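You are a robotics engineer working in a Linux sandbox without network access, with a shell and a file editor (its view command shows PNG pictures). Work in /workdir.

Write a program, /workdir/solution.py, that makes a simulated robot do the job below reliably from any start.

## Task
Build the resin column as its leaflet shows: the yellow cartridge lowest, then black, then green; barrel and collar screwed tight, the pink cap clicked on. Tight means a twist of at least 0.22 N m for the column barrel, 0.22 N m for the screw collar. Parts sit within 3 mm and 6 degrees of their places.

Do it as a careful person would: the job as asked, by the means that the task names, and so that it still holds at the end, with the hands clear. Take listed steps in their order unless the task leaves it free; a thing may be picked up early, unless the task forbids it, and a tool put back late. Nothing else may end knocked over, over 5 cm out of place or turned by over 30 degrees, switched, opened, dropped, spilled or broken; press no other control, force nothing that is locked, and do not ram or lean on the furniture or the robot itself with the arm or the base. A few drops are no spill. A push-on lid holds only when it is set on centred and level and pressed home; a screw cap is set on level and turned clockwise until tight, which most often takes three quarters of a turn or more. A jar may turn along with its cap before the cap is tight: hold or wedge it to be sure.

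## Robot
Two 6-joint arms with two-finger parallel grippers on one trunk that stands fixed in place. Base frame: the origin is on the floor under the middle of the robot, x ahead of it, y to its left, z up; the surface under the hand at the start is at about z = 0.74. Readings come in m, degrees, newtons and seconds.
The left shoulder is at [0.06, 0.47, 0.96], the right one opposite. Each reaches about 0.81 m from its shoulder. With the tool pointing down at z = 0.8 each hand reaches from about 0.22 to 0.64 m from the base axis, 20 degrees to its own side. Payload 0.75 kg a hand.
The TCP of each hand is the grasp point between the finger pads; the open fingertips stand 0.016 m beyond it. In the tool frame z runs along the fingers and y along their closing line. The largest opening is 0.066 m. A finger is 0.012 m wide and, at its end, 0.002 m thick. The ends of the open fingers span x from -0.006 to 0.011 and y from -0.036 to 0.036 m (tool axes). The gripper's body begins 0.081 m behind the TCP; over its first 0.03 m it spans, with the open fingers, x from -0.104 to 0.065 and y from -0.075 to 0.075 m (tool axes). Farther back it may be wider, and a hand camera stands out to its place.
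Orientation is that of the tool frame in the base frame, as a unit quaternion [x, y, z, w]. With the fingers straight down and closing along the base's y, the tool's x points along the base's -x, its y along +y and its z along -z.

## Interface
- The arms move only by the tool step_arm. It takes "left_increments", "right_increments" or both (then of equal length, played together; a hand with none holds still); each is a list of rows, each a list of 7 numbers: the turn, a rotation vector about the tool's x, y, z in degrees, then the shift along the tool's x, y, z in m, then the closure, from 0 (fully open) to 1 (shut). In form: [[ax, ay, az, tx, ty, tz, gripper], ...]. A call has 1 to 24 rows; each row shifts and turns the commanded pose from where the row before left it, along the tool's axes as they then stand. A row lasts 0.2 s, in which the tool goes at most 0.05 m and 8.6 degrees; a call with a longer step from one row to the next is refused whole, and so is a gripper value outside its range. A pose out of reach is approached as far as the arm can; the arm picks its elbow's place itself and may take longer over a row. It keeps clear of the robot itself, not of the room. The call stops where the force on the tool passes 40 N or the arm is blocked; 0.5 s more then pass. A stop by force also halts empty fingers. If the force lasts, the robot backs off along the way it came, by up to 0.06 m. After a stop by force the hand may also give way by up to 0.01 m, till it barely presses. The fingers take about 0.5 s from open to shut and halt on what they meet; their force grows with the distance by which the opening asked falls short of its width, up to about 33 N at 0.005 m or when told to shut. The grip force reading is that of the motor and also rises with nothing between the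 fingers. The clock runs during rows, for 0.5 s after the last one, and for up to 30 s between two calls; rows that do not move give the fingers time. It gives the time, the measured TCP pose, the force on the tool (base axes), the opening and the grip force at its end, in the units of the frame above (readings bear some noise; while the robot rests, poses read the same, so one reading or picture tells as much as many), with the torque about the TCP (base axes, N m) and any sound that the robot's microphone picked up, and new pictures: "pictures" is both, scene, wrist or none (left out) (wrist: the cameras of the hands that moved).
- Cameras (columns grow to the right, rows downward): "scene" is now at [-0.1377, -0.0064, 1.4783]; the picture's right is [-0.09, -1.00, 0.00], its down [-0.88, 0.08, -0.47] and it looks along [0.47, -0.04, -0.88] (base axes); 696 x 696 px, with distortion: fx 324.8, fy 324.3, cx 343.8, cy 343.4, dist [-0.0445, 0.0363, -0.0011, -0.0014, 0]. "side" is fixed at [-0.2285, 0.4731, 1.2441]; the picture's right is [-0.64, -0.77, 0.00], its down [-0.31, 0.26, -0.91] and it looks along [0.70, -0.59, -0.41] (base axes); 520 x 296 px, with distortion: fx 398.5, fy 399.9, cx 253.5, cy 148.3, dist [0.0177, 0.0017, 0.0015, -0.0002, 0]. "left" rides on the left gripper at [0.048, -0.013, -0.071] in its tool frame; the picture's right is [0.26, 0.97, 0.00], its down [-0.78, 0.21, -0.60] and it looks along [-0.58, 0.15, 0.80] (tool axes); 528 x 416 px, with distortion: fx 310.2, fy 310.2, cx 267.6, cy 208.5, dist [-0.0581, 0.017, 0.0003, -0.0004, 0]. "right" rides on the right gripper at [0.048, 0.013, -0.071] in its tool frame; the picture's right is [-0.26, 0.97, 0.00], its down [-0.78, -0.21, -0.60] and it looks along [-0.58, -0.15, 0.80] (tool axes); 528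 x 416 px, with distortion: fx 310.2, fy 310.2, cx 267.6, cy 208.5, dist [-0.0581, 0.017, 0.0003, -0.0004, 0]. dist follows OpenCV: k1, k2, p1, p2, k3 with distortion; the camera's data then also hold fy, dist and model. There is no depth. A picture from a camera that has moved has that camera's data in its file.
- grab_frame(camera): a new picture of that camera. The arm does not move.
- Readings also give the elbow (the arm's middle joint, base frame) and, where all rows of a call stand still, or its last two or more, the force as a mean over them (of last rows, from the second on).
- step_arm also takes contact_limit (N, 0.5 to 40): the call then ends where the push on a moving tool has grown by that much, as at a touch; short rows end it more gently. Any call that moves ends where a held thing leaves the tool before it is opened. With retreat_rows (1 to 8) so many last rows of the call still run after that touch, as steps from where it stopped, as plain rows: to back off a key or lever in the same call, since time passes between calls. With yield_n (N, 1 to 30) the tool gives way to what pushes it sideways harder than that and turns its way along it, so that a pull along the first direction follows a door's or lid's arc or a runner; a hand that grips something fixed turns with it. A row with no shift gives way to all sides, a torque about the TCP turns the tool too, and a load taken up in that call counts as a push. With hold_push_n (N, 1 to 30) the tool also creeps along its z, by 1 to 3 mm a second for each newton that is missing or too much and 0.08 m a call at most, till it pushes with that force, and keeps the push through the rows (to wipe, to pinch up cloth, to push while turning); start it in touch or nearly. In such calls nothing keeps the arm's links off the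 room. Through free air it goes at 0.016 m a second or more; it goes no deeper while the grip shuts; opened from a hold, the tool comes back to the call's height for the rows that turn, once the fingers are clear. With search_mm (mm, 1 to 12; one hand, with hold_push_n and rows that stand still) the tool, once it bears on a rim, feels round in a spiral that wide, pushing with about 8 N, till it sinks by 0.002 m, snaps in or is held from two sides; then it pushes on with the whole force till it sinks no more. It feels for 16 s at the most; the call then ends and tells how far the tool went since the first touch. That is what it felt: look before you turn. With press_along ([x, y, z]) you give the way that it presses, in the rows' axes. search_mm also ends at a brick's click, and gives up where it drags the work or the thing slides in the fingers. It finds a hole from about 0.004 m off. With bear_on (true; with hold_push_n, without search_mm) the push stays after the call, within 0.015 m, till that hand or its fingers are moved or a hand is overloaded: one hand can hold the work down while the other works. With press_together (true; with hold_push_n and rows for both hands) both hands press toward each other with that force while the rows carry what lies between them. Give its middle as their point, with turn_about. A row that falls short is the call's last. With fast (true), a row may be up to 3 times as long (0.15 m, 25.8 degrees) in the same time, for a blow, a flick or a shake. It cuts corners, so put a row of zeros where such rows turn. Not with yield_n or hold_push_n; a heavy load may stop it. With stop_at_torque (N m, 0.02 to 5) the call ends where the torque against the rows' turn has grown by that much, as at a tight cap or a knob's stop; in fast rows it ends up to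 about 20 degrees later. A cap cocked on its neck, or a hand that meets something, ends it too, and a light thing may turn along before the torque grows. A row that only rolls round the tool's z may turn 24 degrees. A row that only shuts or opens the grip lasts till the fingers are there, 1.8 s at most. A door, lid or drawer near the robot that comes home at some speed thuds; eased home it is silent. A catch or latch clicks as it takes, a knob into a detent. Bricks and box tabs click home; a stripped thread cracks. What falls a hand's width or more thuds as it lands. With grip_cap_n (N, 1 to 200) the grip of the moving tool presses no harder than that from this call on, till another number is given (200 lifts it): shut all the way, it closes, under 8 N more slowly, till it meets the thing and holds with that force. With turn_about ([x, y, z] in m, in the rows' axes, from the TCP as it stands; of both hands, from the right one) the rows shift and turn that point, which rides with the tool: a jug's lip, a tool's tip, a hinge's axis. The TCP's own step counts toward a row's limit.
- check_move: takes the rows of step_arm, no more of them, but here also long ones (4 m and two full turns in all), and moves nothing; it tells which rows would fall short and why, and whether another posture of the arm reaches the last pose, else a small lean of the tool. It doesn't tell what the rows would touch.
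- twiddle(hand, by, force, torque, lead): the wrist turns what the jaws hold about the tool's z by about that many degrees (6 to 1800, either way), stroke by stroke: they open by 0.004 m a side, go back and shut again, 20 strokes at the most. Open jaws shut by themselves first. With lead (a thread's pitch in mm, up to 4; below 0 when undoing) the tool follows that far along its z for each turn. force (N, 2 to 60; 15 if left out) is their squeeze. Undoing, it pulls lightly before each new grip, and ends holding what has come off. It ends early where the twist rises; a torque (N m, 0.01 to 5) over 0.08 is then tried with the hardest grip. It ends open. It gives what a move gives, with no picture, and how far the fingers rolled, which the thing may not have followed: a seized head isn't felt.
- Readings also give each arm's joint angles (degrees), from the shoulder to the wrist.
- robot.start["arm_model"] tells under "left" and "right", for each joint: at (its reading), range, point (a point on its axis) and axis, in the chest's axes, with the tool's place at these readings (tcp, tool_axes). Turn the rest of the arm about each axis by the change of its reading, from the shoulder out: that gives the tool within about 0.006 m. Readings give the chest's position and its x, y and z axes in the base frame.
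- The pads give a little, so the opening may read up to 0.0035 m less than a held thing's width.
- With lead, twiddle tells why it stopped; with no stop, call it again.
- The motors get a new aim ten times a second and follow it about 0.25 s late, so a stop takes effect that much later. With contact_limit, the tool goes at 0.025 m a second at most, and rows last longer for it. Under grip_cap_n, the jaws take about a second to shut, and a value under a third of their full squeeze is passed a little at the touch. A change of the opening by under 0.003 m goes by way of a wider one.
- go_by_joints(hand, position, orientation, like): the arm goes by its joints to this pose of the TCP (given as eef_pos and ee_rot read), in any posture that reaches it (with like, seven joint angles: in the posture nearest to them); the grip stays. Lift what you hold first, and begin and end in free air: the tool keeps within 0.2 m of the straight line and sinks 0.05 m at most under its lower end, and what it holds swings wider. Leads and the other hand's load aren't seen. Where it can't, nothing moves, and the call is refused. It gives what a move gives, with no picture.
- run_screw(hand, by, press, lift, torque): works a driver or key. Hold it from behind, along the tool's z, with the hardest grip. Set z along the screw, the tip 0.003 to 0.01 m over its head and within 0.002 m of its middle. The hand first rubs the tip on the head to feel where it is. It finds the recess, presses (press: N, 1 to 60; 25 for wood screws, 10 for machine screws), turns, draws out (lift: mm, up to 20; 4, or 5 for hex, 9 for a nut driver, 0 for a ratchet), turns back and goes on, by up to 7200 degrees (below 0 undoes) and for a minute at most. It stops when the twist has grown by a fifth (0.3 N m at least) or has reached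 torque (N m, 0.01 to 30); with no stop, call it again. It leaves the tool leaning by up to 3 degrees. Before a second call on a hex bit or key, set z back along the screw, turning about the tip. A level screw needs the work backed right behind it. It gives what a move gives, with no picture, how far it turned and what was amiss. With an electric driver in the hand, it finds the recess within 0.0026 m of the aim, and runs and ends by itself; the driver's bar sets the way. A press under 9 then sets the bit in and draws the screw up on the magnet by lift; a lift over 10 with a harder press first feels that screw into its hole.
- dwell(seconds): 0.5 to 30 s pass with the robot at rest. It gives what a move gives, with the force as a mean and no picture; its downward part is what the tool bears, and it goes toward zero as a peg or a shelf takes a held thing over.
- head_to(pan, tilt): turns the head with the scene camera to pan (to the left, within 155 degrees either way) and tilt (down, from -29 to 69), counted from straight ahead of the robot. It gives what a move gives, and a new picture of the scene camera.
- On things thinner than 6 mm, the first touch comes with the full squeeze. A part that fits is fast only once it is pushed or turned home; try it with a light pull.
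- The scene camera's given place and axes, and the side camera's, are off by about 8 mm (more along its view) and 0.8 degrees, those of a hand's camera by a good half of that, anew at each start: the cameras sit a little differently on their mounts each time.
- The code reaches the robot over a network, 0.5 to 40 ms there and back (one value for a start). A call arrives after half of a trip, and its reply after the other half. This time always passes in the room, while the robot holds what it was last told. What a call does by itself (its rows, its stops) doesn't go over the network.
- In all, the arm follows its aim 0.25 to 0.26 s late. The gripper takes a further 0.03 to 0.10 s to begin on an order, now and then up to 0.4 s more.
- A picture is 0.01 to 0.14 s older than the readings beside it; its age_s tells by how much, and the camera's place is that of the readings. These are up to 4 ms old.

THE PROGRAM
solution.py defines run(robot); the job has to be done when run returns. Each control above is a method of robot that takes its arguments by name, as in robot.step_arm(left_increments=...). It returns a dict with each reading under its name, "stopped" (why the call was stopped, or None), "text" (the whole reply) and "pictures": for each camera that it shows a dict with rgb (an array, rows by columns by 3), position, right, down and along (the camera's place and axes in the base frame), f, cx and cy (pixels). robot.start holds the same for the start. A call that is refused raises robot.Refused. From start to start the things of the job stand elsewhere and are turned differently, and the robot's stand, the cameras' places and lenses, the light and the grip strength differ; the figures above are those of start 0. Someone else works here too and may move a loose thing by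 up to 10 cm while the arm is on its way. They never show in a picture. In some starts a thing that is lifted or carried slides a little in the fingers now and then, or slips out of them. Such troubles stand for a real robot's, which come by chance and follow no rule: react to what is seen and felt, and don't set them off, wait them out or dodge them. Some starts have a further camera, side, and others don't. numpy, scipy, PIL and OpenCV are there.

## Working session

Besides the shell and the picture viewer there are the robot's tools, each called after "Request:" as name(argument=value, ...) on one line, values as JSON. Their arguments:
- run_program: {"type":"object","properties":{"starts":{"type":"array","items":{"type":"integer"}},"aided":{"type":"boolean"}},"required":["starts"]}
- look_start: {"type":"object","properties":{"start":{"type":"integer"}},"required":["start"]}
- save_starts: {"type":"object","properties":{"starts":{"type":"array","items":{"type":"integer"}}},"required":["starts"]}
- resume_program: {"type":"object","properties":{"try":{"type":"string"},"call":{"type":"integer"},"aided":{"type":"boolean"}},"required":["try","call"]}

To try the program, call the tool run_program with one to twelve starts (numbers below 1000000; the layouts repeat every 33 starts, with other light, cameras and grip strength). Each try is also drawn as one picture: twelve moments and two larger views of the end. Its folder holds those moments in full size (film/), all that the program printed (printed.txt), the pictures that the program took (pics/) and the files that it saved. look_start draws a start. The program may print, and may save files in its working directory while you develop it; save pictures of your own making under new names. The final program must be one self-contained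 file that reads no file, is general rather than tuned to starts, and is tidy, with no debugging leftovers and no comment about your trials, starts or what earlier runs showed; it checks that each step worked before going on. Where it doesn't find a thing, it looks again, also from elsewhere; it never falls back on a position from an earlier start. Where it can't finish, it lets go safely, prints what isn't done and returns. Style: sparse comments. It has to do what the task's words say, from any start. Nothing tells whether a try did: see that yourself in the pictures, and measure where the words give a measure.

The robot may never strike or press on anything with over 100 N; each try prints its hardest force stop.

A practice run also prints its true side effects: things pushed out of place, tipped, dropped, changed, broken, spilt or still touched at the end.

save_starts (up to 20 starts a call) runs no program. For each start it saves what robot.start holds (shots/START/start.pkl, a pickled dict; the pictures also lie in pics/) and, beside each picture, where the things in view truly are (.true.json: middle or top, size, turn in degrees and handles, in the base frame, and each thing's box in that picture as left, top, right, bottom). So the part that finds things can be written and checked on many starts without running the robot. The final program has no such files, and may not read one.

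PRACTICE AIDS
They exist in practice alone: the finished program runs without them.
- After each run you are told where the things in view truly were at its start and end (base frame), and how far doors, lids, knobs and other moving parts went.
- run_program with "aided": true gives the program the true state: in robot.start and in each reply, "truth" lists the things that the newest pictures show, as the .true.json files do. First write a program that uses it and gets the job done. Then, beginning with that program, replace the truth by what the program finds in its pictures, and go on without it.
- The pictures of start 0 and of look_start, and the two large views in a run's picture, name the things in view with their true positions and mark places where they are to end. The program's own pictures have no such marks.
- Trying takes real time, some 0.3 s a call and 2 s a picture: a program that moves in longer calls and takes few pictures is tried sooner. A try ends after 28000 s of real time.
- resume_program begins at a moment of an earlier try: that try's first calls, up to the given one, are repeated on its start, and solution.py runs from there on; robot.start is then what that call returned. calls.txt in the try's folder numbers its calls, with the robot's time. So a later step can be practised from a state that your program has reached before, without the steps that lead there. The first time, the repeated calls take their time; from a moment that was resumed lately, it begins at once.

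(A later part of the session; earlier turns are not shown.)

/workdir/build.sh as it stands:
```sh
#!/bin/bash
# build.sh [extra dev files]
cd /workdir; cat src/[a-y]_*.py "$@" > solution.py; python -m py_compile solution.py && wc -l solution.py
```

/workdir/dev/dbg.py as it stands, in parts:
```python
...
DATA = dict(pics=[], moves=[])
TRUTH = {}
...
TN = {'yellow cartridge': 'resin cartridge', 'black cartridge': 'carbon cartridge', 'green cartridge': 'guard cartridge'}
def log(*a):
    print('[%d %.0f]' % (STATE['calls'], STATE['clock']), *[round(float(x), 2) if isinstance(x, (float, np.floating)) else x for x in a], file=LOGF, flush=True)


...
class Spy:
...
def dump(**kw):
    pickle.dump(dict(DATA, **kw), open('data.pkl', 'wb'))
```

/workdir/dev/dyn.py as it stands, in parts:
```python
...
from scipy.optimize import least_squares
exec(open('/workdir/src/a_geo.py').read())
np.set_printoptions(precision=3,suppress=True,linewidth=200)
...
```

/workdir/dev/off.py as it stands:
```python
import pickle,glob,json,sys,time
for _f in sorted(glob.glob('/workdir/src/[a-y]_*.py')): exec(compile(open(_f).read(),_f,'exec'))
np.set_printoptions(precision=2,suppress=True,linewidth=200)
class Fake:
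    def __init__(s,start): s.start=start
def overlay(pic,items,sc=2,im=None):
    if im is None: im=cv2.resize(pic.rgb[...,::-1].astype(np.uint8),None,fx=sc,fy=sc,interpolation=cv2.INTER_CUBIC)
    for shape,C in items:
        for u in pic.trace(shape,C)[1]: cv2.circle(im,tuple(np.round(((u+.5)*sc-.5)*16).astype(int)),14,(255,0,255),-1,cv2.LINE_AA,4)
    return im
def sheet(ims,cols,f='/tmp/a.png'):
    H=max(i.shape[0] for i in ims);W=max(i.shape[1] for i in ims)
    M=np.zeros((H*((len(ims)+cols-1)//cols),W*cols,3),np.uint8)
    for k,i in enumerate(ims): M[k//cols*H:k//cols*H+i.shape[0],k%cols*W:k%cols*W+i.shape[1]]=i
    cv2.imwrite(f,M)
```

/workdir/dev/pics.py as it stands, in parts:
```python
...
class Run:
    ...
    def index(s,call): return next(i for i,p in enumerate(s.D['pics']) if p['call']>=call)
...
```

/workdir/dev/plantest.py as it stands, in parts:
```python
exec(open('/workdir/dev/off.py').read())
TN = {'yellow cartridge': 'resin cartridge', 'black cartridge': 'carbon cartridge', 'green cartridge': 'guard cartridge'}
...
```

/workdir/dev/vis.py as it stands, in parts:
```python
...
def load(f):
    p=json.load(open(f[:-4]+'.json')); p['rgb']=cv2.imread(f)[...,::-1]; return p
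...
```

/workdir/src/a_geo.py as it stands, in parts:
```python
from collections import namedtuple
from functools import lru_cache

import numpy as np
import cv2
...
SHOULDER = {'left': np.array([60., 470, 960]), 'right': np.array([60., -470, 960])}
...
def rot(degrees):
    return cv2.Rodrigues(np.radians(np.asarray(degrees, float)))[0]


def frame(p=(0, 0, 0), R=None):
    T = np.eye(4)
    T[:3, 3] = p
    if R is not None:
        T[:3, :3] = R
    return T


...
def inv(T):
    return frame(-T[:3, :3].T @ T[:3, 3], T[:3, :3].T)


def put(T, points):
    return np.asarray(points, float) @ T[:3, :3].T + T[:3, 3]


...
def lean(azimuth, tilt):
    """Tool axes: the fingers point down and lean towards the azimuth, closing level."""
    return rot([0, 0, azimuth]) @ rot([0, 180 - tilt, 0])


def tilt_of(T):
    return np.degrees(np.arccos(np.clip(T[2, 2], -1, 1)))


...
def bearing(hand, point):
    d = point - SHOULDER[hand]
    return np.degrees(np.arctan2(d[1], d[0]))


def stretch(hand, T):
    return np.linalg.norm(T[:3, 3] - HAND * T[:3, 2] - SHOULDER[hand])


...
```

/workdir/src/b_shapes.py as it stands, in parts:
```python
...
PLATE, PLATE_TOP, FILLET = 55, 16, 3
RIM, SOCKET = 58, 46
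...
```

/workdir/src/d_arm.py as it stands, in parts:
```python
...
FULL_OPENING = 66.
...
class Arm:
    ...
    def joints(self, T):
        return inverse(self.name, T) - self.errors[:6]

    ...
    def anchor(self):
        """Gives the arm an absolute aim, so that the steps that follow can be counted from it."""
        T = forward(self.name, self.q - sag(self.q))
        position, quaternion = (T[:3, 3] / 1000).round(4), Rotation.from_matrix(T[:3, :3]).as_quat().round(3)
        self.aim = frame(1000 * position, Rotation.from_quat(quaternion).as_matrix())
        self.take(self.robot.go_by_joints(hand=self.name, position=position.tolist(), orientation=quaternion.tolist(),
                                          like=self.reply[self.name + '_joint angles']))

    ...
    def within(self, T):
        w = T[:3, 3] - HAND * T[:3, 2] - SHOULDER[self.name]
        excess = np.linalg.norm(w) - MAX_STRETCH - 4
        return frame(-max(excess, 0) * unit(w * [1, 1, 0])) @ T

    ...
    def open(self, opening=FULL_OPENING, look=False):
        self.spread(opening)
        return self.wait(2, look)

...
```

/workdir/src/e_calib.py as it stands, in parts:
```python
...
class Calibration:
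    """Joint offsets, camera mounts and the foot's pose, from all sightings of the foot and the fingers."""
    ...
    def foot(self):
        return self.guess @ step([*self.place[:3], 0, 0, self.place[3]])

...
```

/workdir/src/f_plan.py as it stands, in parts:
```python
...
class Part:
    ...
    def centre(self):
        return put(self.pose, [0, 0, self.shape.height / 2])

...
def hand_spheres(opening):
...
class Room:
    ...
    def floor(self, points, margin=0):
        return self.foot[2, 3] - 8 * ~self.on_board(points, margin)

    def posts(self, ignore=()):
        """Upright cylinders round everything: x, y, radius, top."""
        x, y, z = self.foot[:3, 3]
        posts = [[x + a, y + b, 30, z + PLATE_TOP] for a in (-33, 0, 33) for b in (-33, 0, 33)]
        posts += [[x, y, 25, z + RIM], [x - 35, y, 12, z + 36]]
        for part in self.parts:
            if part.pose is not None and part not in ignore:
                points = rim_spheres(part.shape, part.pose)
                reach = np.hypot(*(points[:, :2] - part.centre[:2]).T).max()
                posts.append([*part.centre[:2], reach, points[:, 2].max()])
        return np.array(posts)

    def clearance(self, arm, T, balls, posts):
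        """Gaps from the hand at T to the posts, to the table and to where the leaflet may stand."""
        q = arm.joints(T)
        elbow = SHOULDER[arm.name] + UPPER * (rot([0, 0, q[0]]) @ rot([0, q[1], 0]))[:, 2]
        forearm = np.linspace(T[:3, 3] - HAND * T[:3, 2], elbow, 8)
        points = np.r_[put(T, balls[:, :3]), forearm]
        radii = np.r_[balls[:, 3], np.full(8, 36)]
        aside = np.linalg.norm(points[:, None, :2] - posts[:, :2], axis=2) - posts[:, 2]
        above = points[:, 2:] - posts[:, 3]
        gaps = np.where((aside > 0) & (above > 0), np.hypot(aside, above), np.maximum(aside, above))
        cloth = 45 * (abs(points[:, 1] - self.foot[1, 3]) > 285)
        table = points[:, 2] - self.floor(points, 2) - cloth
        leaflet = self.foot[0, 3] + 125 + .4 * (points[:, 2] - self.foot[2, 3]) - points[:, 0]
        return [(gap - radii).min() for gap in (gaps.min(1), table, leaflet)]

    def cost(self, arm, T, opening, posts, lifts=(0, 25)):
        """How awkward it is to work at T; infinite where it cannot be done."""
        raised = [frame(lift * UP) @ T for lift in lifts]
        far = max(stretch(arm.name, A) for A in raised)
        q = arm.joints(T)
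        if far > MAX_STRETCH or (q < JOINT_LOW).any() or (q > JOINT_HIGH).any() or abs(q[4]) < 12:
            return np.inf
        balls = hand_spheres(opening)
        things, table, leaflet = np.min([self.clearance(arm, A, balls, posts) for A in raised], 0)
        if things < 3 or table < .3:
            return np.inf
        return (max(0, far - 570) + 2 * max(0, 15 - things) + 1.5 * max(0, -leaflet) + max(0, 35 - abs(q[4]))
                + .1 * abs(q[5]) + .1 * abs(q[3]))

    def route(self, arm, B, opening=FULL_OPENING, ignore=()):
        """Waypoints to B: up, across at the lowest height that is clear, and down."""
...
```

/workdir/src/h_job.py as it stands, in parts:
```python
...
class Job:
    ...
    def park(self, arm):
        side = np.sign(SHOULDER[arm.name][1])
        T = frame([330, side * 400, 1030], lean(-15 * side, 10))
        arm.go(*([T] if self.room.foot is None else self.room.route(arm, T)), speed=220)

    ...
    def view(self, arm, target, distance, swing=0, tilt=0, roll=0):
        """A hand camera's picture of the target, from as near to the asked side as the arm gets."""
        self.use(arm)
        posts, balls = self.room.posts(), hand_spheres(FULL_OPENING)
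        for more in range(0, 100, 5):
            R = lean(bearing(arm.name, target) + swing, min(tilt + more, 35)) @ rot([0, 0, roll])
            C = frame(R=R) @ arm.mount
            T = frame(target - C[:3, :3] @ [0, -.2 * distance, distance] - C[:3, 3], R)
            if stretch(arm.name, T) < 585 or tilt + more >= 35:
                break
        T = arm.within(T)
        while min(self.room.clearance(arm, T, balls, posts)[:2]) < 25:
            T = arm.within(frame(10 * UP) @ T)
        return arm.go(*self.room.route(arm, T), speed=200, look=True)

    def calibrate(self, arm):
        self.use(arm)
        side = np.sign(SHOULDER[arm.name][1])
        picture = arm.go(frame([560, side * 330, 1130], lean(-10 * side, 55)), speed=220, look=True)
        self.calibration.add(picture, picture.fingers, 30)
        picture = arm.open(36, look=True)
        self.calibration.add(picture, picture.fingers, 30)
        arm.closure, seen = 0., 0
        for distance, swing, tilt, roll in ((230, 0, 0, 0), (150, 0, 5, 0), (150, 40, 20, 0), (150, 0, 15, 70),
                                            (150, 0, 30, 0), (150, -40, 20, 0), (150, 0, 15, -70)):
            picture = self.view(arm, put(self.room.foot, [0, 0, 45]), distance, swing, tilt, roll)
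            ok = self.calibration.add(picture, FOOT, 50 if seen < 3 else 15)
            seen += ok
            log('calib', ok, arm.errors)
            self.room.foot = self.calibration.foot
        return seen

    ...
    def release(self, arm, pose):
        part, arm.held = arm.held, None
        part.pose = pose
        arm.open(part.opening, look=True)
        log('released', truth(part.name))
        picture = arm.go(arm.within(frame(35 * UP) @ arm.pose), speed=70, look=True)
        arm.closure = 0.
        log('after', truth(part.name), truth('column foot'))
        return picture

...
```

View /tmp/a.png

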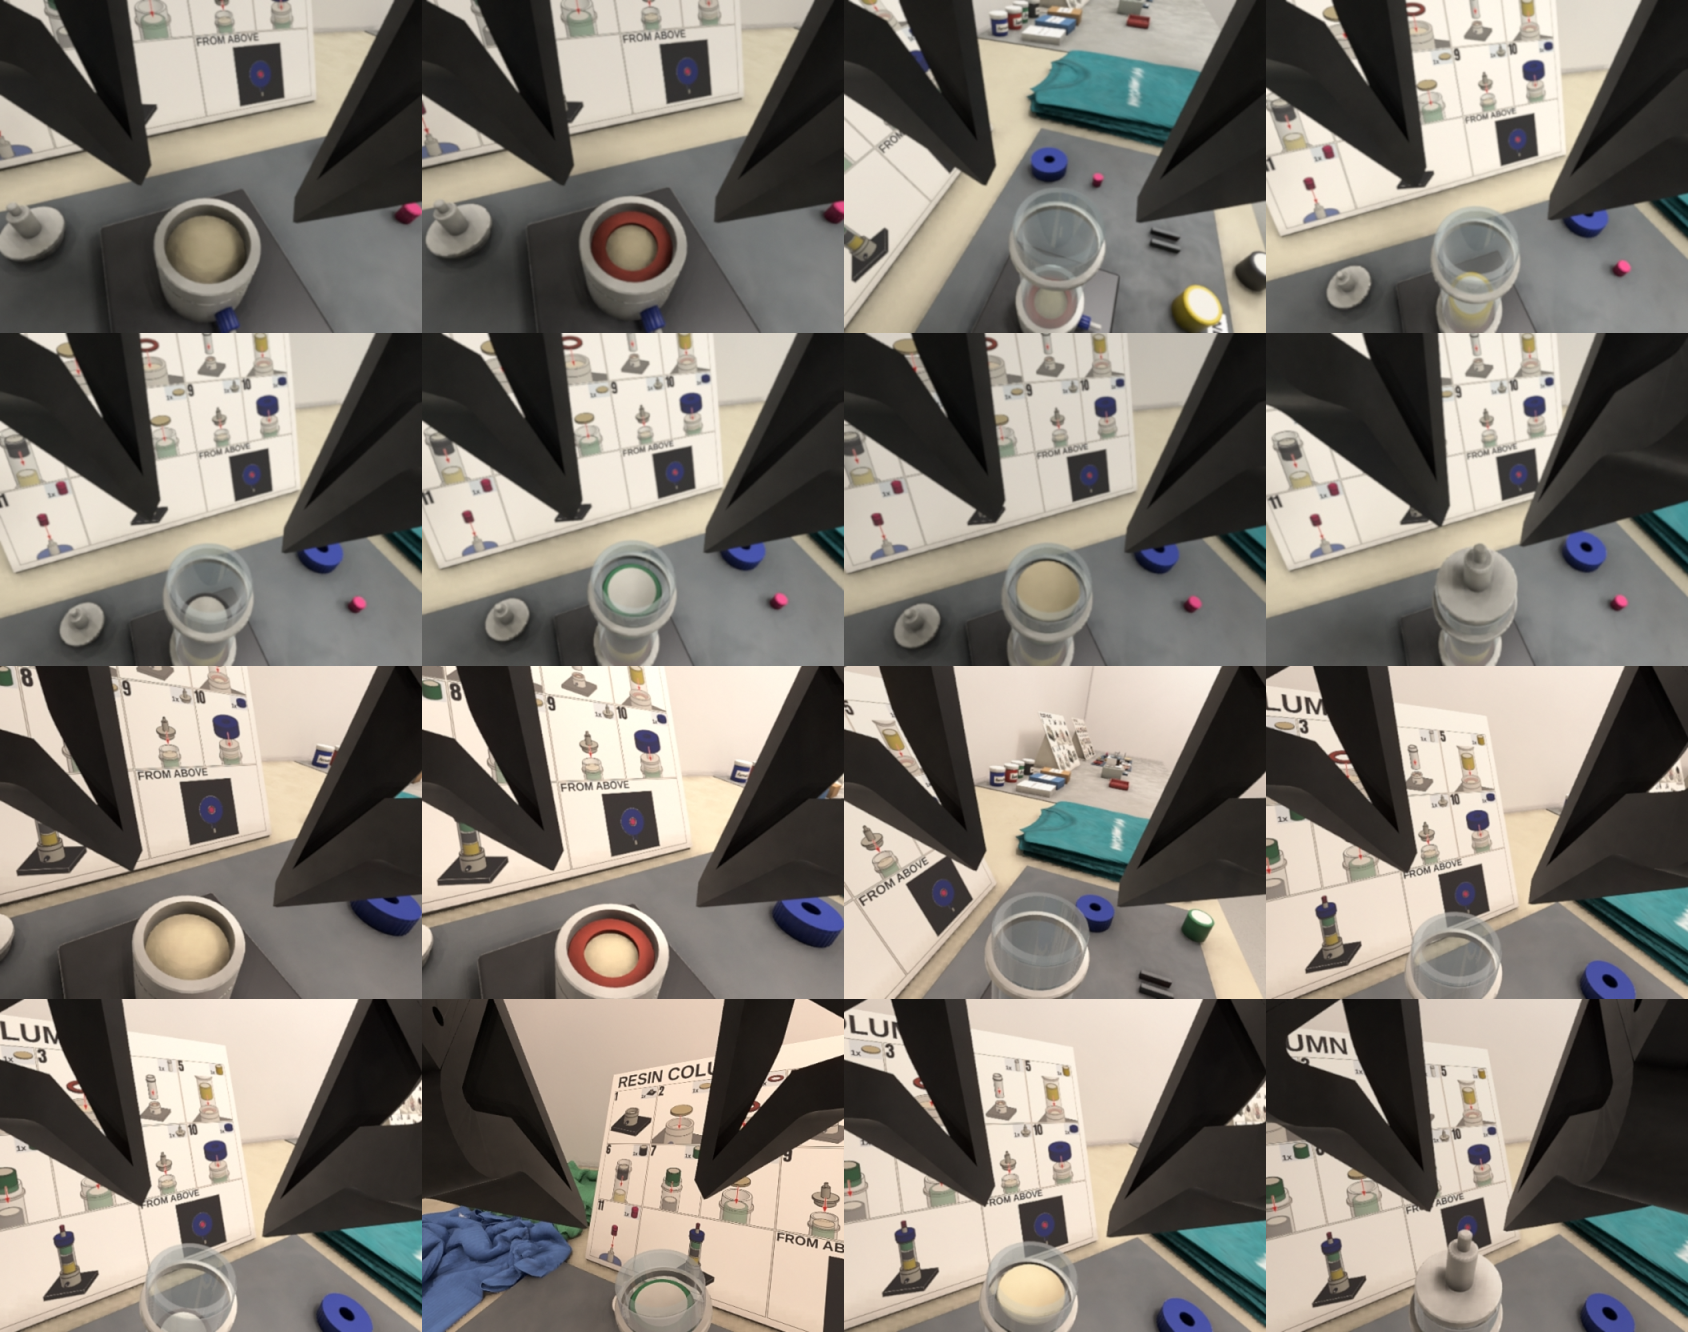

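```bash
cd /workdir; python - <<'E'
s=open('src/f_plan.py').read()
s=s.replace('''        posts = [[x + a, y + b, 30, z + PLATE_TOP] for a in (-33, 0, 33) for b in (-33, 0, 33)]
        posts += [[x, y, 25, z + RIM], [x - 35, y, 12, z + 36]]
''','''        posts = [[*put(self.foot, [a, b, 0])[:2], 30, z + PLATE_TOP] for a in (-33, 0, 33) for b in (-33, 0, 33)]
        posts += [[x, y, 25, z + RIM], [*put(self.foot, [-35, 0, 0])[:2], 12, z + 36]]
''')
s=s.replace('''        table = points[:, 2] - self.floor(points, 2) - cloth
''','''        unseen = max([part.shape.height for part in self.parts if part.pose is None and wary] + [0])
        unseen = unseen * (np.linalg.norm(points[:, :2] - self.foot[:2, 3], axis=1) + radii > 65)
        table = points[:, 2] - self.floor(points, 2) - np.maximum(cloth, unseen)
''').replace("def clearance(self, arm, T, balls, posts):","def clearance(self, arm, T, balls, posts, wary=True):")
s=s.replace("self.clearance(arm, A, balls, posts) for A in raised","self.clearance(arm, A, balls, posts, False) for A in raised")
open('src/f_plan.py','w').write(s)
s=open('src/h_job.py').read()
old=s[s.index("        posts, balls = self.room.posts(), hand"):s.index("    def calibrate")]
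s=s.replace(old,'''        posts, balls = self.room.posts(), hand_spheres(FULL_OPENING)
        for farther, more in sorted(product(range(0, 300, 10), range(0, 60, 5)), key=lambda c: c[0] + 4 * c[1]):
            R = lean(bearing(arm.name, target) + swing, min(tilt + more, 35)) @ rot([0, 0, roll])
            C = frame(R=R) @ arm.mount
            T = frame(target - C[:3, :3] @ [0, -.2, 1] * (distance + farther) - C[:3, 3], R)
            if stretch(arm.name, T) < 588 and min(self.room.clearance(arm, T, balls, posts)[:2]) > 20:
                break
        return arm.go(*self.room.route(arm, arm.within(T)), speed=200, look=True)

''')
open('src/h_job.py','w').write(s)
s=open('src/a_geo.py').read()
s=s.replace("from functools import lru_cache\n","from functools import lru_cache\nfrom itertools import product\n")
open('src/a_geo.py','w').write(s)
E
cat > dev/x4.py <<'E'


def run(robot):
    robot = Spy(robot); job = Job(robot)
    try:
        for a in job.arms[::-1]:
            a.anchor(); job.park(a)
        job.robot.grab_frame(camera='scene')
        c = TRUTH['column foot']['centre']
        old = job.room.foot = frame([c[0] * 1000, c[1] * 1000, 748])
        job.calibration = Calibration(job.arms, old)
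        for arm in job.arms[::-1]:
            job.calibrate(arm)
            side = np.sign(SHOULDER[arm.name][1])
            for x, y in ((-40, 40), (0, 170), (-150, 150)):
                job.view(arm, put(job.room.foot, [x, side * y, 0]), 300, tilt=-15); log('survey')
        DATA['foot'] = job.room.foot; DATA['errors'] = [a.errors for a in job.arms]; DATA['truth'] = dict(TRUTH)
        to = job.room.foot @ inv(old)
        for p in job.parts:
            t = TRUTH[TN.get(p.name, p.name)]
            p.pose = to @ frame(np.array(t['centre']) * 1000 - [0, 0, p.shape.height / 2 - 6 * (t['tilt'] > 5)])
        for p in job.parts:
            if TRUTH[TN.get(p.name, p.name)]['tilt'] > 5:
                arm = job.arms[int(p.centre[1] < -40)]
                for swing, tilt in ((-50, 0), (0, -25), (50, 0)):
                    job.view(arm, p.centre, 140, swing, tilt); log('close', p.name)
    except Exception as e:
        import traceback; log(traceback.format_exc()); print(repr(e)[:200])
    finally:
        dump()
E
./build.sh dev/dbg.py dev/x4.py; python - <<'E'
exec(open('/workdir/dev/off.py').read())
st=pickle.load(open('/workdir/shots/0/start.pkl','rb'))
for fx,fy in ((470,170),(570,20),(470,-30)):
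  job=Job(Fake(st)); job.room.foot=frame([fx,fy,748])
  for arm in job.arms:
    def go(*w,**k):
        T=w[-1]; arm.q=arm.joints(T); C=T@arm.mount
        print(arm.name,len(w),(T[:3,3]-job.room.foot[:3,3]).round(),'tilt %.0f dist %.0f'%(180-tilt_of(T),np.linalg.norm(C[:3,3]-target)),arm.q.round())
    arm.go=go; job.active=None; side=np.sign(SHOULDER[arm.name][1])
    if (fx,arm.name) in ((570,'left'),): continue
    if fy==-30 and arm.name=='right': continue
    for d,sw,t,r in ((230,0,0,0),(150,0,5,0),(150,40,20,0),(150,0,15,70),(150,0,30,0),(150,-40,20,0),(150,0,15,-70)):
        target=put(job.room.foot,[0,0,45]); job.view(arm,target,d,sw,t,r)
    for x,y in ((-40, 40), (0, 170), (-150, 150)):
        target=put(job.room.foot,[x,side*y,0]); job.view(arm,target,300,tilt=-15)
E
```

```text
1141 solution.py
left 2 [-47.  19. 186.] tilt 0 dist 235 [-38.  34.  72.   0.  74.  -2.]
left 2 [-19.   9. 111.] tilt 5 dist 153 [-37.  41.  75.   0.  59.  -0.]
left 2 [-79. -16. 146.] tilt 20 dist 214 [-51.  30.  89.  21.  51. -66.]
left 2 [-24.  60. 157.] tilt 15 dist 214 [-31.  26.  91.  -2.  48.  76.]
left 2 [-106.   60.  148.] tilt 30 dist 245 [-39.  11. 119.   4.  20.  -6.]
left 2 [-29.  75. 146.] tilt 20 dist 214 [-24.  27.  93. -21.  49.  65.]
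left 2 [-49. -11. 154.] tilt 15 dist 204 [-41.  30.  85.   2.  50. -76.]
left 2 [-71.  36. 219.] tilt 15 dist 306 [-38.  37.  61.  -1.  97.  -2.]
left 1 [-28. 157. 219.] tilt 15 dist 306 [-20.  33.  68.  -1.  94.  -3.]
left 1 [-180.  143.  219.] tilt 15 dist 306 [-34.   9. 101.  -1.  85.  -3.]
right 2 [-67. -81. 152.] tilt 25 dist 235 [59. 63. 31. -1. 62.  1.]
right 1 [-67. -81. 152.] tilt 25 dist 235 [59. 63. 31. -1. 62.  1.]
right 2 [   3. -148.  148.] tilt 35 dist 265 [ 42.  63.  34.  32.  65. -65.]
right 2 [-95. -47. 165.] tilt 35 dist 245 [63. 59. 40. -4. 47. 78.]
right 2 [-77. -95. 149.] tilt 30 dist 245 [59. 54. 50. -1. 46.  2.]
right 2 [-223.  -42.  194.] tilt 35 dist 357 [ 82.  61.  29. -32.  76.  69.]
right 2 [ -17. -110.  160.] tilt 30 dist 245 [ 53.  59.  38.   3.  53. -76.]
right 2 [-117. -125.  189.] tilt 10 dist 306 [60. 57. 31. -0. 82.  2.]
right 2 [ -67. -216.  206.] tilt 0 dist 306 [51. 53. 34. -0. 92.  2.]
right 2 [-188. -177.  216.] tilt 10 dist 306 [ 64.  55.  31.   0. 104.   2.]
right 2 [-75. -53. 176.] tilt 15 dist 245 [45. 60. 29. -0. 76.  1.]
right 2 [-65. -48. 146.] tilt 20 dist 214 [45. 59. 38. -0. 63.  1.]
right 1 [-22. -94. 146.] tilt 25 dist 224 [ 33.  63.  32.  20.  70. -55.]
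right 2 [-75.  -8. 163.] tilt 25 dist 224 [49. 60. 34. -2. 61. 75.]
right 2 [-97. -74. 149.] tilt 30 dist 245 [45. 43. 69. -1. 38.  2.]
right 1 [-122.    6.  149.] tilt 30 dist 245 [ 59.  62.  35. -27.  68.  62.]
right 2 [-24. -76. 160.] tilt 20 dist 224 [ 40.  62.  29.   1.  69. -74.]
right 2 [-124.  -92.  198.] tilt 5 dist 306 [46. 51. 40. -0. 84.  2.]
right 2 [ -77. -194.  206.] tilt 0 dist 306 [34. 47. 46. -0. 87.  2.]
right 2 [-181. -151.  219.] tilt 15 dist 306 [ 46.  47.  44.   1. 104.   2.]
left 2 [-56.  48. 175.] tilt 10 dist 235 [-52.  52.  44.   0.  74.  -1.]
left 2 [-43.  37. 150.] tilt 10 dist 204 [-52.  57.  38.   0.  74.  -1.]
left 2 [-81.   4. 146.] tilt 20 dist 214 [-62.  56.  43.  17.  68. -55.]
left 2 [ -8.  64. 157.] tilt 15 dist 214 [-47.  53.  46.  -1.  66.  74.]
left 2 [-88.  85. 148.] tilt 30 dist 245 [-53.  33.  87.   2.  30.  -3.]
left 2 [-10.  80. 146.] tilt 20 dist 214 [-41.  52.  51. -17.  65.  55.]
left 2 [-50.   2. 154.] tilt 15 dist 204 [-54.  60.  34.   1.  71. -74.]
left 2 [-94.  74. 212.] tilt 5 dist 306 [-53.  54.  32.  -0.  99.  -2.]
left 2 [-45. 180. 216.] tilt 10 dist 306 [-41.  46.  46.  -0.  98.  -2.]
left 2 [-180.  156.  219.] tilt 15 dist 306 [-56.  34.  67.  -1.  95.  -3.]
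```

Request:
run_program(starts=[4,7,11,12,13,17,20,22,23,25,28,30], aided=true)

```text
start 4: the program ran to its end; ended at 130 s after 43 calls; force stops 0; side effects: none; picture: runs/021_start4/film.png
truly, at the start (base frame, m): large frit middle [0.37, 0.085, 0.76], turned -90.0 degrees; seal ring middle [0.37, -0.145, 0.76], turned -90.0 degrees; resin cartridge middle [0.292, -0.139, 0.759], turned -163.0 degrees; carbon cartridge middle [0.272, 0.054, 0.756], turned 91.0 degrees; guard cartridge middle [0.546, -0.124, 0.763], turned -118.0 degrees; small frit middle [0.37, 0.169, 0.761], turned -90.0 degrees; column head middle [0.375, 0.006, 0.769], turned 91.0 degrees; column barrel middle [0.562, 0.091, 0.801], turned 90.0 degrees; screw collar middle [0.353, -0.217, 0.758], turned 52.0 degrees; luer cap middle [0.286, -0.214, 0.748], turned 25.0 degrees; folded scrub top middle [0.459, -0.474, 0.769], turned -89.0 degrees; folded scrub top middle [0.476, -0.469, 0.749], turned -91.0 degrees; column foot middle [0.47, -0.03, 0.777], turned -90.0 degrees; column kit board middle [0.44, -0.03, 0.749], turned -90.0 degrees; resin column leaflet middle [0.708, -0.025, 0.873], turned -91.0 degrees
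truly, at the end (base frame, m): large frit middle [0.37, 0.085, 0.76], turned -90.0 degrees; seal ring middle [0.37, -0.145, 0.76], turned -90.0 degrees; resin cartridge middle [0.292, -0.139, 0.759], turned -163.0 degrees; carbon cartridge middle [0.272, 0.054, 0.756], turned 91.0 degrees; guard cartridge middle [0.546, -0.124, 0.763], turned -118.0 degrees; small frit middle [0.37, 0.169, 0.761], turned -90.0 degrees; column head middle [0.375, 0.006, 0.769], turned 91.0 degrees; column barrel middle [0.562, 0.091, 0.801], turned 90.0 degrees; screw collar middle [0.353, -0.217, 0.758], turned 52.0 degrees; luer cap middle [0.286, -0.214, 0.748], turned 25.0 degrees; column kit board middle [0.44, -0.03, 0.749], turned -90.0 degrees; column foot middle [0.47, -0.03, 0.777], turned -90.0 degrees; folded scrub top middle [0.459, -0.474, 0.769], turned -89.0 degrees; folded scrub top middle [0.476, -0.469, 0.749], turned -91.0 degrees; blue scrub top middle [0.47, 0.435, 0.758]

start 7: the program ran to its end; ended at 113 s after 38 calls; force stops 0; side effects: none; picture: runs/021_start7/film.png
truly, at the start (base frame, m): large frit middle [0.37, 0.185, 0.761], turned -90.0 degrees; seal ring middle [0.37, -0.045, 0.76], turned -90.0 degrees; resin cartridge middle [0.393, -0.102, 0.763], turned -96.0 degrees; carbon cartridge middle [0.288, 0.149, 0.755], turned -177.0 degrees; guard cartridge middle [0.286, 0.07, 0.755], turned -43.0 degrees; small frit middle [0.37, 0.27, 0.761], turned -90.0 degrees; column head middle [0.287, 0.207, 0.761], turned 116.0 degrees; column barrel middle [0.445, 0.229, 0.802], turned -180.0 degrees; screw collar middle [0.301, -0.127, 0.757], turned -130.0 degrees; luer cap middle [0.553, 0.111, 0.757], turned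 29.0 degrees; column foot middle [0.47, 0.07, 0.778], turned -90.0 degrees; column kit board middle [0.44, 0.07, 0.75], turned -90.0 degrees
truly, at the end (base frame, m): large frit middle [0.37, 0.185, 0.761], turned -90.0 degrees; seal ring middle [0.37, -0.045, 0.76], turned -90.0 degrees; resin cartridge middle [0.393, -0.102, 0.763], turned -96.0 degrees; carbon cartridge middle [0.288, 0.149, 0.755], turned -177.0 degrees; guard cartridge middle [0.286, 0.07, 0.755], turned -43.0 degrees; small frit middle [0.37, 0.27, 0.761], turned -90.0 degrees; column head middle [0.287, 0.207, 0.761], turned 116.0 degrees; column barrel middle [0.445, 0.229, 0.802], turned -180.0 degrees; screw collar middle [0.301, -0.127, 0.757], turned -130.0 degrees; luer cap middle [0.553, 0.111, 0.757], turned 29.0 degrees; column kit board middle [0.44, 0.07, 0.75], turned -90.0 degrees; column foot middle [0.47, 0.07, 0.778], turned -90.0 degrees; folded scrub top middle [0.459, -0.374, 0.769], turned -89.0 degrees; folded scrub top middle [0.476, -0.369, 0.749], turned -91.0 degrees; blue scrub top middle [0.47, 0.535, 0.758]

start 11: the program ran to its end; ended at 110 s after 37 calls; force stops 0; side effects: none; picture: runs/021_start11/film.png
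truly, at the start (base frame, m): large frit middle [0.42, 0.135, 0.761], turned -90.0 degrees; seal ring middle [0.42, -0.095, 0.76], turned -90.0 degrees; resin cartridge middle [0.367, -0.04, 0.763], turned -57.0 degrees; carbon cartridge middle [0.586, 0.134, 0.764], turned 116.0 degrees; guard cartridge middle [0.367, -0.188, 0.763], turned -56.0 degrees; small frit middle [0.42, 0.219, 0.761], turned -90.0 degrees; column head middle [0.56, -0.083, 0.769], turned 46.0 degrees; column barrel middle [0.499, 0.12, 0.802], turned 12.0 degrees; screw collar middle [0.464, -0.206, 0.758], turned -7.0 degrees; luer cap middle [0.343, 0.059, 0.746], turned -38.0 degrees; column kit board middle [0.49, 0.02, 0.75], turned -90.0 degrees; column foot middle [0.52, 0.02, 0.778], turned -90.0 degrees; folded scrub top middle [0.509, -0.424, 0.769], turned -89.0 degrees
truly, at the end (base frame, m): large frit middle [0.42, 0.135, 0.761], turned -90.0 degrees; seal ring middle [0.42, -0.095, 0.76], turned -90.0 degrees; resin cartridge middle [0.367, -0.04, 0.763], turned -57.0 degrees; carbon cartridge middle [0.586, 0.134, 0.764], turned 116.0 degrees; guard cartridge middle [0.367, -0.188, 0.763], turned -56.0 degrees; small frit middle [0.42, 0.219, 0.761], turned -90.0 degrees; column head middle [0.56, -0.083, 0.769], turned 46.0 degrees; column barrel middle [0.499, 0.12, 0.802], turned 12.0 degrees; screw collar middle [0.464, -0.206, 0.758], turned -7.0 degrees; luer cap middle [0.335, -0.006, 0.746], turned -31.0 degrees; column kit board middle [0.49, 0.02, 0.75], turned -90.0 degrees; column foot middle [0.52, 0.02, 0.778], turned -90.0 degrees; folded scrub top middle [0.509, -0.424, 0.769], turned -89.0 degrees; folded scrub top middle [0.526, -0.419, 0.749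], turned -91.0 degrees; resin column leaflet middle [0.777, 0.048, 0.873], turned -93.0 degrees

start 12: the program ran to its end; ended at 109 s after 37 calls; force stops 0; side effects: none; picture: runs/021_start12/film.png
truly, at the start (base frame, m): large frit middle [0.37, 0.235, 0.761], turned -90.0 degrees; seal ring middle [0.37, 0.005, 0.76], turned -90.0 degrees; resin cartridge middle [0.514, -0.073, 0.763], turned -4.0 degrees; carbon cartridge middle [0.559, 0.123, 0.763], turned -180.0 degrees; guard cartridge middle [0.507, 0.208, 0.763], turned 1.0 degrees; small frit middle [0.37, 0.32, 0.761], turned -90.0 degrees; column head middle [0.291, 0.305, 0.765], turned -126.0 degrees; column barrel middle [0.543, 0.261, 0.802], turned 88.0 degrees; screw collar middle [0.314, 0.149, 0.758], turned 80.0 degrees; luer cap middle [0.48, -0.005, 0.756], turned 62.0 degrees; column kit board middle [0.44, 0.12, 0.749], turned -90.0 degrees; column foot middle [0.47, 0.12, 0.777], turned -90.0 degrees; blue scrub top middle [0.47, 0.585, 0.758]; folded scrub top middle [0.459, -0.324, 0.769], turned -89.0 degrees; folded scrub top middle [0.476, -0.319, 0.749], turned -91.0 degrees
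truly, at the end (base frame, m): large frit middle [0.37, 0.235, 0.761], turned -90.0 degrees; seal ring middle [0.37, 0.005, 0.76], turned -90.0 degrees; resin cartridge middle [0.514, -0.073, 0.763], turned -4.0 degrees; carbon cartridge middle [0.559, 0.123, 0.763], turned -180.0 degrees; guard cartridge middle [0.507, 0.208, 0.763], turned 1.0 degrees; small frit middle [0.37, 0.32, 0.761], turned -90.0 degrees; column head middle [0.291, 0.305, 0.765], turned -126.0 degrees; column barrel middle [0.543, 0.261, 0.802], turned 88.0 degrees; screw collar middle [0.314, 0.149, 0.758], turned 80.0 degrees; luer cap middle [0.48, -0.005, 0.756], turned 62.0 degrees; column kit board middle [0.44, 0.12, 0.749], turned -90.0 degrees; column foot middle [0.47, 0.12, 0.777], turned -90.0 degrees; folded scrub top middle [0.459, -0.324, 0.769], turned -89.0 degrees; folded scrub top middle [0.476, -0.319, 0.749], turned -91.0 degrees; blue scrub top middle [0.47, 0.585, 0.758]

start 13: the program ran to its end; ended at 114 s after 38 calls; force stops 0; side effects: none; picture: runs/021_start13/film.png
truly, at the start (base frame, m): large frit middle [0.37, 0.185, 0.76], turned -90.0 degrees; seal ring middle [0.37, -0.045, 0.76], turned -90.0 degrees; resin cartridge middle [0.363, 0.11, 0.763], turned -133.0 degrees; carbon cartridge middle [0.437, -0.1, 0.763], turned 45.0 degrees; guard cartridge middle [0.51, -0.036, 0.763], turned 24.0 degrees; small frit middle [0.37, 0.269, 0.76], turned -90.0 degrees; column head middle [0.344, 0.026, 0.769], turned -72.0 degrees; column barrel middle [0.512, 0.187, 0.801], turned -71.0 degrees; screw collar middle [0.521, -0.148, 0.758], turned 105.0 degrees; luer cap middle [0.284, -0.154, 0.746], turned -79.0 degrees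; column foot middle [0.47, 0.07, 0.777], turned -90.0 degrees; column kit board middle [0.44, 0.07, 0.749], turned -90.0 degrees
truly, at the end (base frame, m): large frit middle [0.37, 0.185, 0.76], turned -90.0 degrees; seal ring middle [0.37, -0.045, 0.76], turned -90.0 degrees; resin cartridge middle [0.363, 0.11, 0.763], turned -133.0 degrees; carbon cartridge middle [0.437, -0.1, 0.763], turned 45.0 degrees; guard cartridge middle [0.51, -0.036, 0.763], turned 24.0 degrees; small frit middle [0.37, 0.269, 0.76], turned -90.0 degrees; column head middle [0.344, 0.026, 0.769], turned -72.0 degrees; column barrel middle [0.512, 0.187, 0.801], turned -71.0 degrees; screw collar middle [0.521, -0.148, 0.758], turned 105.0 degrees; luer cap middle [0.284, -0.154, 0.746], turned -79.0 degrees; folded scrub top middle [0.459, -0.374, 0.769], turned -89.0 degrees; folded scrub top middle [0.476, -0.369, 0.749], turned -91.0 degrees; column kit board middle [0.44, 0.07, 0.749], turned -90.0 degrees; column foot middle [0.47, 0.07, 0.777], turned -90.0 degrees; blue scrub top middle [0.47, 0.535, 0.758]

start 17: the program ran to its end; ended at 112 s after 37 calls; force stops 0; side effects: none; picture: runs/021_start17/film.png
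truly, at the start (base frame, m): large frit middle [0.37, 0.284, 0.761], turned -90.0 degrees; seal ring middle [0.37, 0.055, 0.76], turned -90.0 degrees; resin cartridge middle [0.337, 0.14, 0.763], turned -166.0 degrees; carbon cartridge middle [0.28, 0.27, 0.756], turned 90.0 degrees; guard cartridge middle [0.488, 0.066, 0.763], turned -136.0 degrees; small frit middle [0.37, 0.369, 0.761], turned -90.0 degrees; column head middle [0.504, 0.353, 0.77], turned 7.0 degrees; column barrel middle [0.536, 0.269, 0.802], turned -76.0 degrees; screw collar middle [0.351, -0.047, 0.758], turned -34.0 degrees; luer cap middle [0.548, 0.068, 0.756], turned -128.0 degrees; column kit board middle [0.44, 0.17, 0.749], turned -90.0 degrees; column foot middle [0.47, 0.17, 0.777], turned -90.0 degrees; folded scrub top middle [0.459, -0.274, 0.769], turned -89.0 degrees; folded scrub top middle [0.476, -0.269, 0.749], turned -91.0 degrees
truly, at the end (base frame, m): large frit middle [0.37, 0.284, 0.761], turned -90.0 degrees; seal ring middle [0.37, 0.055, 0.76], turned -90.0 degrees; resin cartridge middle [0.337, 0.14, 0.764], turned -166.0 degrees; carbon cartridge middle [0.28, 0.27, 0.756], turned 90.0 degrees; guard cartridge middle [0.488, 0.066, 0.763], turned -136.0 degrees; small frit middle [0.37, 0.369, 0.761], turned -90.0 degrees; column head middle [0.504, 0.353, 0.77], turned 7.0 degrees; column barrel middle [0.536, 0.269, 0.802], turned -76.0 degrees; screw collar middle [0.351, -0.047, 0.758], turned -34.0 degrees; column kit board middle [0.44, 0.17, 0.75], turned -90.0 degrees; column foot middle [0.47, 0.17, 0.778], turned -90.0 degrees; folded scrub top middle [0.459, -0.274, 0.769], turned -89.0 degrees; folded scrub top middle [0.476, -0.269, 0.749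], turned -91.0 degrees; blue scrub top middle [0.471, 0.635, 0.758]

start 20: the program ran to its end; ended at 109 s after 37 calls; force stops 0; side effects: none; picture: runs/021_start20/film.png
truly, at the start (base frame, m): large frit middle [0.37, 0.085, 0.76], turned -90.0 degrees; seal ring middle [0.37, -0.145, 0.76], turned -90.0 degrees; resin cartridge middle [0.511, -0.168, 0.763], turned -130.0 degrees; carbon cartridge middle [0.507, 0.097, 0.764], turned -153.0 degrees; guard cartridge middle [0.336, -0.073, 0.763], turned -84.0 degrees; small frit middle [0.37, 0.17, 0.761], turned -90.0 degrees; column head middle [0.288, 0.134, 0.761], turned -106.0 degrees; column barrel middle [0.334, 0.014, 0.801], turned 33.0 degrees; screw collar middle [0.415, -0.228, 0.758], turned -69.0 degrees; luer cap middle [0.597, -0.008, 0.746], turned -90.0 degrees; folded scrub top middle [0.459, -0.474, 0.769], turned -89.0 degrees; folded scrub top middle [0.476, -0.469, 0.749], turned -91.0 degrees; column foot middle [0.47, -0.03, 0.777], turned -90.0 degrees; column kit board middle [0.44, -0.03, 0.749], turned -90.0 degrees; resin column leaflet middle [0.721, -0.026, 0.873], turned -89.0 degrees
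truly, at the end (base frame, m): large frit middle [0.37, 0.085, 0.76], turned -90.0 degrees; seal ring middle [0.37, -0.145, 0.76], turned -90.0 degrees; resin cartridge middle [0.511, -0.168, 0.763], turned -130.0 degrees; carbon cartridge middle [0.507, 0.097, 0.764], turned -153.0 degrees; guard cartridge middle [0.336, -0.073, 0.763], turned -84.0 degrees; small frit middle [0.37, 0.17, 0.761], turned -90.0 degrees; column head middle [0.288, 0.134, 0.761], turned -106.0 degrees; column barrel middle [0.334, 0.014, 0.801], turned 33.0 degrees; screw collar middle [0.415, -0.228, 0.758], turned -69.0 degrees; luer cap middle [0.597, -0.008, 0.746], turned -90.0 degrees; column kit board middle [0.44, -0.03, 0.749], turned -90.0 degrees; column foot middle [0.47, -0.03, 0.777], turned -90.0 degrees; folded scrub top middle [0.459, -0.474, 0.769], turned -89.0 degrees; folded scrub top middle [0.476, -0.469, 0.749], turned -91.0 degrees; resin column leaflet middle [0.721, -0.026, 0.873], turned -89.0 degrees

start 22: the program ran to its end; ended at 113 s after 38 calls; force stops 0; side effects: none; picture: runs/021_start22/film.png
truly, at the start (base frame, m): large frit middle [0.37, 0.184, 0.761], turned -90.0 degrees; seal ring middle [0.37, -0.045, 0.76], turned -90.0 degrees; resin cartridge middle [0.311, -0.046, 0.763], turned 87.0 degrees; carbon cartridge middle [0.36, 0.069, 0.763], turned -101.0 degrees; guard cartridge middle [0.273, -0.163, 0.756], turned -87.0 degrees; small frit middle [0.37, 0.269, 0.761], turned -90.0 degrees; column head middle [0.37, 0.123, 0.769], turned 95.0 degrees; column barrel middle [0.536, 0.171, 0.802], turned -61.0 degrees; screw collar middle [0.428, -0.15, 0.758], turned 166.0 degrees; luer cap middle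 [0.319, 0.106, 0.756], turned 47.0 degrees; column foot middle [0.47, 0.07, 0.777], turned -90.0 degrees; column kit board middle [0.44, 0.07, 0.749], turned -90.0 degrees; resin column leaflet middle [0.711, 0.064, 0.873], turned -95.0 degrees; folded scrub top middle [0.459, -0.374, 0.769], turned -89.0 degrees; folded scrub top middle [0.476, -0.369, 0.749], turned -91.0 degrees
truly, at the end (base frame, m): large frit middle [0.37, 0.184, 0.761], turned -90.0 degrees; seal ring middle [0.37, -0.045, 0.76], turned -90.0 degrees; resin cartridge middle [0.311, -0.046, 0.763], turned 87.0 degrees; carbon cartridge middle [0.36, 0.069, 0.763], turned -101.0 degrees; guard cartridge middle [0.273, -0.163, 0.756], turned -87.0 degrees; small frit middle [0.37, 0.269, 0.761], turned -90.0 degrees; column head middle [0.37, 0.123, 0.769], turned 95.0 degrees; column barrel middle [0.536, 0.171, 0.802], turned -61.0 degrees; screw collar middle [0.428, -0.15, 0.758], turned 166.0 degrees; luer cap middle [0.319, 0.106, 0.756], turned 47.0 degrees; folded scrub top middle [0.459, -0.374, 0.769], turned -89.0 degrees; folded scrub top middle [0.476, -0.369, 0.749], turned -91.0 degrees; column kit board middle [0.44, 0.07, 0.749], turned -90.0 degrees; column foot middle [0.47, 0.07, 0.777], turned -90.0 degrees; blue scrub top middle [0.47, 0.535, 0.758]

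start 23: the program ran to its end; ended at 121 s after 40 calls; force stops 0; side effects: none; picture: runs/021_start23/film.png
truly, at the start (base frame, m): large frit middle [0.42, 0.235, 0.76], turned -90.0 degrees; seal ring middle [0.42, 0.005, 0.76], turned -90.0 degrees; resin cartridge middle [0.427, 0.091, 0.763], turned -94.0 degrees; carbon cartridge middle [0.325, 0.22, 0.756], turned -86.0 degrees; guard cartridge middle [0.615, 0.232, 0.763], turned -80.0 degrees; small frit middle [0.42, 0.32, 0.76], turned -90.0 degrees; column head middle [0.342, 0.308, 0.765], turned 120.0 degrees; column barrel middle [0.602, 0.012, 0.801], turned 28.0 degrees; screw collar middle [0.521, -0.038, 0.758], turned 88.0 degrees; luer cap middle [0.465, -0.045, 0.756], turned 31.0 degrees; column kit board middle [0.49, 0.12, 0.749], turned -90.0 degrees; column foot middle [0.52, 0.12, 0.777], turned -90.0 degrees; blue scrub top middle [0.52, 0.585, 0.758]; folded scrub top middle [0.509, -0.324, 0.769], turned -89.0 degrees; folded scrub top middle [0.526, -0.319, 0.749], turned -91.0 degrees; resin column leaflet middle [0.782, 0.117, 0.873], turned -94.0 degrees
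truly, at the end (base frame, m): large frit middle [0.42, 0.235, 0.76], turned -90.0 degrees; seal ring middle [0.42, 0.005, 0.76], turned -90.0 degrees; resin cartridge middle [0.427, 0.091, 0.763], turned -94.0 degrees; carbon cartridge middle [0.325, 0.22, 0.756], turned -86.0 degrees; guard cartridge middle [0.615, 0.232, 0.763], turned -80.0 degrees; small frit middle [0.42, 0.32, 0.76], turned -90.0 degrees; column head middle [0.342, 0.308, 0.765], turned 120.0 degrees; column barrel middle [0.602, 0.012, 0.801], turned 28.0 degrees; screw collar middle [0.521, -0.038, 0.758], turned 88.0 degrees; luer cap middle [0.465, -0.045, 0.756], turned 31.0 degrees; column kit board middle [0.49, 0.12, 0.749], turned -90.0 degrees; column foot middle [0.52, 0.12, 0.777], turned -90.0 degrees; folded scrub top middle [0.509, -0.324, 0.769], turned -89.0 degrees; folded scrub top middle [0.526, -0.319, 0.749], turned -91.0 degrees; blue scrub top middle [0.52, 0.585, 0.758]

start 25: the program ran to its end; ended at 110 s after 37 calls; force stops 0; side effects: none; picture: runs/021_start25/film.png
truly, at the start (base frame, m): large frit middle [0.42, 0.185, 0.76], turned -90.0 degrees; seal ring middle [0.42, -0.045, 0.76], turned -90.0 degrees; resin cartridge middle [0.586, -0.11, 0.763], turned -95.0 degrees; carbon cartridge middle [0.316, 0.152, 0.755], turned -88.0 degrees; guard cartridge middle [0.338, -0.06, 0.755], turned 61.0 degrees; small frit middle [0.42, 0.27, 0.761], turned -90.0 degrees; column head middle [0.371, 0.242, 0.77], turned 91.0 degrees; column barrel middle [0.575, 0.237, 0.802], turned 21.0 degrees; screw collar middle [0.339, 0.055, 0.755], turned -69.0 degrees; luer cap middle [0.413, -0.173, 0.756], turned 98.0 degrees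; column foot middle [0.52, 0.07, 0.777], turned -90.0 degrees; column kit board middle [0.49, 0.07, 0.749], turned -90.0 degrees
truly, at the end (base frame, m): large frit middle [0.42, 0.185, 0.76], turned -90.0 degrees; seal ring middle [0.42, -0.045, 0.76], turned -90.0 degrees; resin cartridge middle [0.586, -0.11, 0.763], turned -95.0 degrees; carbon cartridge middle [0.316, 0.152, 0.755], turned -88.0 degrees; guard cartridge middle [0.338, -0.06, 0.755], turned 61.0 degrees; small frit middle [0.42, 0.27, 0.761], turned -90.0 degrees; column head middle [0.371, 0.242, 0.77], turned 91.0 degrees; column barrel middle [0.575, 0.237, 0.802], turned 21.0 degrees; screw collar middle [0.339, 0.055, 0.755], turned -69.0 degrees; luer cap middle [0.413, -0.173, 0.756], turned 98.0 degrees; column kit board middle [0.49, 0.07, 0.749], turned -90.0 degrees; column foot middle [0.52, 0.07, 0.777], turned -90.0 degrees; folded scrub top middle [0.509, -0.374, 0.769], turned -89.0 degrees; folded scrub top middle [0.526, -0.369, 0.749], turned -91.0 degrees; resin column leaflet middle [0.776, 0.079, 0.873], turned -88.0 degrees

start 28: the program ran to its end; ended at 124 s after 41 calls; force stops 0; side effects: none; picture: runs/021_start28/film.png
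truly, at the start (base frame, m): large frit middle [0.42, 0.134, 0.76], turned -90.0 degrees; seal ring middle [0.42, -0.095, 0.76], turned -90.0 degrees; resin cartridge middle [0.39, 0.068, 0.763], turned -169.0 degrees; carbon cartridge middle [0.404, -0.043, 0.763], turned 1.0 degrees; guard cartridge middle [0.321, -0.054, 0.755], turned -133.0 degrees; small frit middle [0.42, 0.219, 0.76], turned -90.0 degrees; column head middle [0.342, 0.208, 0.765], turned 136.0 degrees; column barrel middle [0.591, 0.133, 0.801], turned 69.0 degrees; screw collar middle [0.531, -0.18, 0.758], turned -114.0 degrees; luer cap middle [0.638, -0.151, 0.746], turned 89.0 degrees; column foot middle [0.52, 0.02, 0.777], turned -90.0 degrees; column kit board middle [0.49, 0.02, 0.749], turned -90.0 degrees; blue scrub top middle [0.521, 0.485, 0.758]
truly, at the end (base frame, m): large frit middle [0.42, 0.134, 0.76], turned -90.0 degrees; seal ring middle [0.42, -0.095, 0.76], turned -90.0 degrees; resin cartridge middle [0.39, 0.068, 0.763], turned -169.0 degrees; carbon cartridge middle [0.404, -0.043, 0.763], turned 1.0 degrees; guard cartridge middle [0.321, -0.054, 0.755], turned -133.0 degrees; small frit middle [0.42, 0.219, 0.76], turned -90.0 degrees; column head middle [0.342, 0.208, 0.765], turned 136.0 degrees; column barrel middle [0.591, 0.133, 0.801], turned 69.0 degrees; screw collar middle [0.531, -0.18, 0.758], turned -114.0 degrees; luer cap middle [0.638, -0.151, 0.746], turned 89.0 degrees; column foot middle [0.52, 0.02, 0.777], turned -90.0 degrees; column kit board middle [0.49, 0.02, 0.749], turned -90.0 degrees; resin column leaflet middle [0.771, 0.032, 0.873], turned -86.0 degrees; folded scrub top middle [0.526, -0.419, 0.749], turned -91.0 degrees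; folded scrub top middle [0.509, -0.424, 0.769], turned -89.0 degrees; blue scrub top middle [0.521, 0.485, 0.758]

start 30: the program ran to its end; ended at 122 s after 40 calls; force stops 0; side effects: none; picture: runs/021_start30/film.png
truly, at the start (base frame, m): large frit middle [0.37, 0.285, 0.76], turned -90.0 degrees; seal ring middle [0.37, 0.055, 0.76], turned -90.0 degrees; resin cartridge middle [0.44, 0.07, 0.763], turned -122.0 degrees; carbon cartridge middle [0.352, -0.032, 0.763], turned -101.0 degrees; guard cartridge middle [0.276, 0.133, 0.756], turned 82.0 degrees; small frit middle [0.37, 0.37, 0.761], turned -90.0 degrees; column head middle [0.291, 0.187, 0.765], turned 144.0 degrees; column barrel middle [0.459, 0.315, 0.802], turned -161.0 degrees; screw collar middle [0.537, 0.032, 0.758], turned 51.0 degrees; luer cap middle [0.284, 0.049, 0.748], turned 17.0 degrees; column foot middle [0.47, 0.17, 0.777], turned -90.0 degrees; column kit board middle [0.44, 0.17, 0.749], turned -90.0 degrees; folded scrub top middle [0.459, -0.274, 0.769], turned -89.0 degrees; folded scrub top middle [0.476, -0.269, 0.749], turned -91.0 degrees; resin column leaflet middle [0.716, 0.172, 0.873], turned -88.0 degrees
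truly, at the end (base frame, m): large frit middle [0.37, 0.285, 0.76], turned -90.0 degrees; seal ring middle [0.37, 0.055, 0.76], turned -90.0 degrees; resin cartridge middle [0.44, 0.07, 0.763], turned -122.0 degrees; carbon cartridge middle [0.352, -0.032, 0.763], turned -101.0 degrees; guard cartridge middle [0.276, 0.133, 0.756], turned 82.0 degrees; small frit middle [0.37, 0.37, 0.761], turned -90.0 degrees; column head middle [0.291, 0.187, 0.765], turned 144.0 degrees; column barrel middle [0.459, 0.315, 0.802], turned -161.0 degrees; screw collar middle [0.537, 0.032, 0.758], turned 51.0 degrees; luer cap middle [0.284, 0.049, 0.748], turned 17.0 degrees; column kit board middle [0.44, 0.17, 0.749], turned -90.0 degrees; column foot middle [0.47, 0.17, 0.777], turned -90.0 degrees; folded scrub top middle [0.459, -0.274, 0.769], turned -89.0 degrees; folded scrub top middle [0.476, -0.269, 0.749], turned -91.0 degrees; resin column leaflet middle [0.716, 0.172, 0.873], turned -88.0 degrees
```

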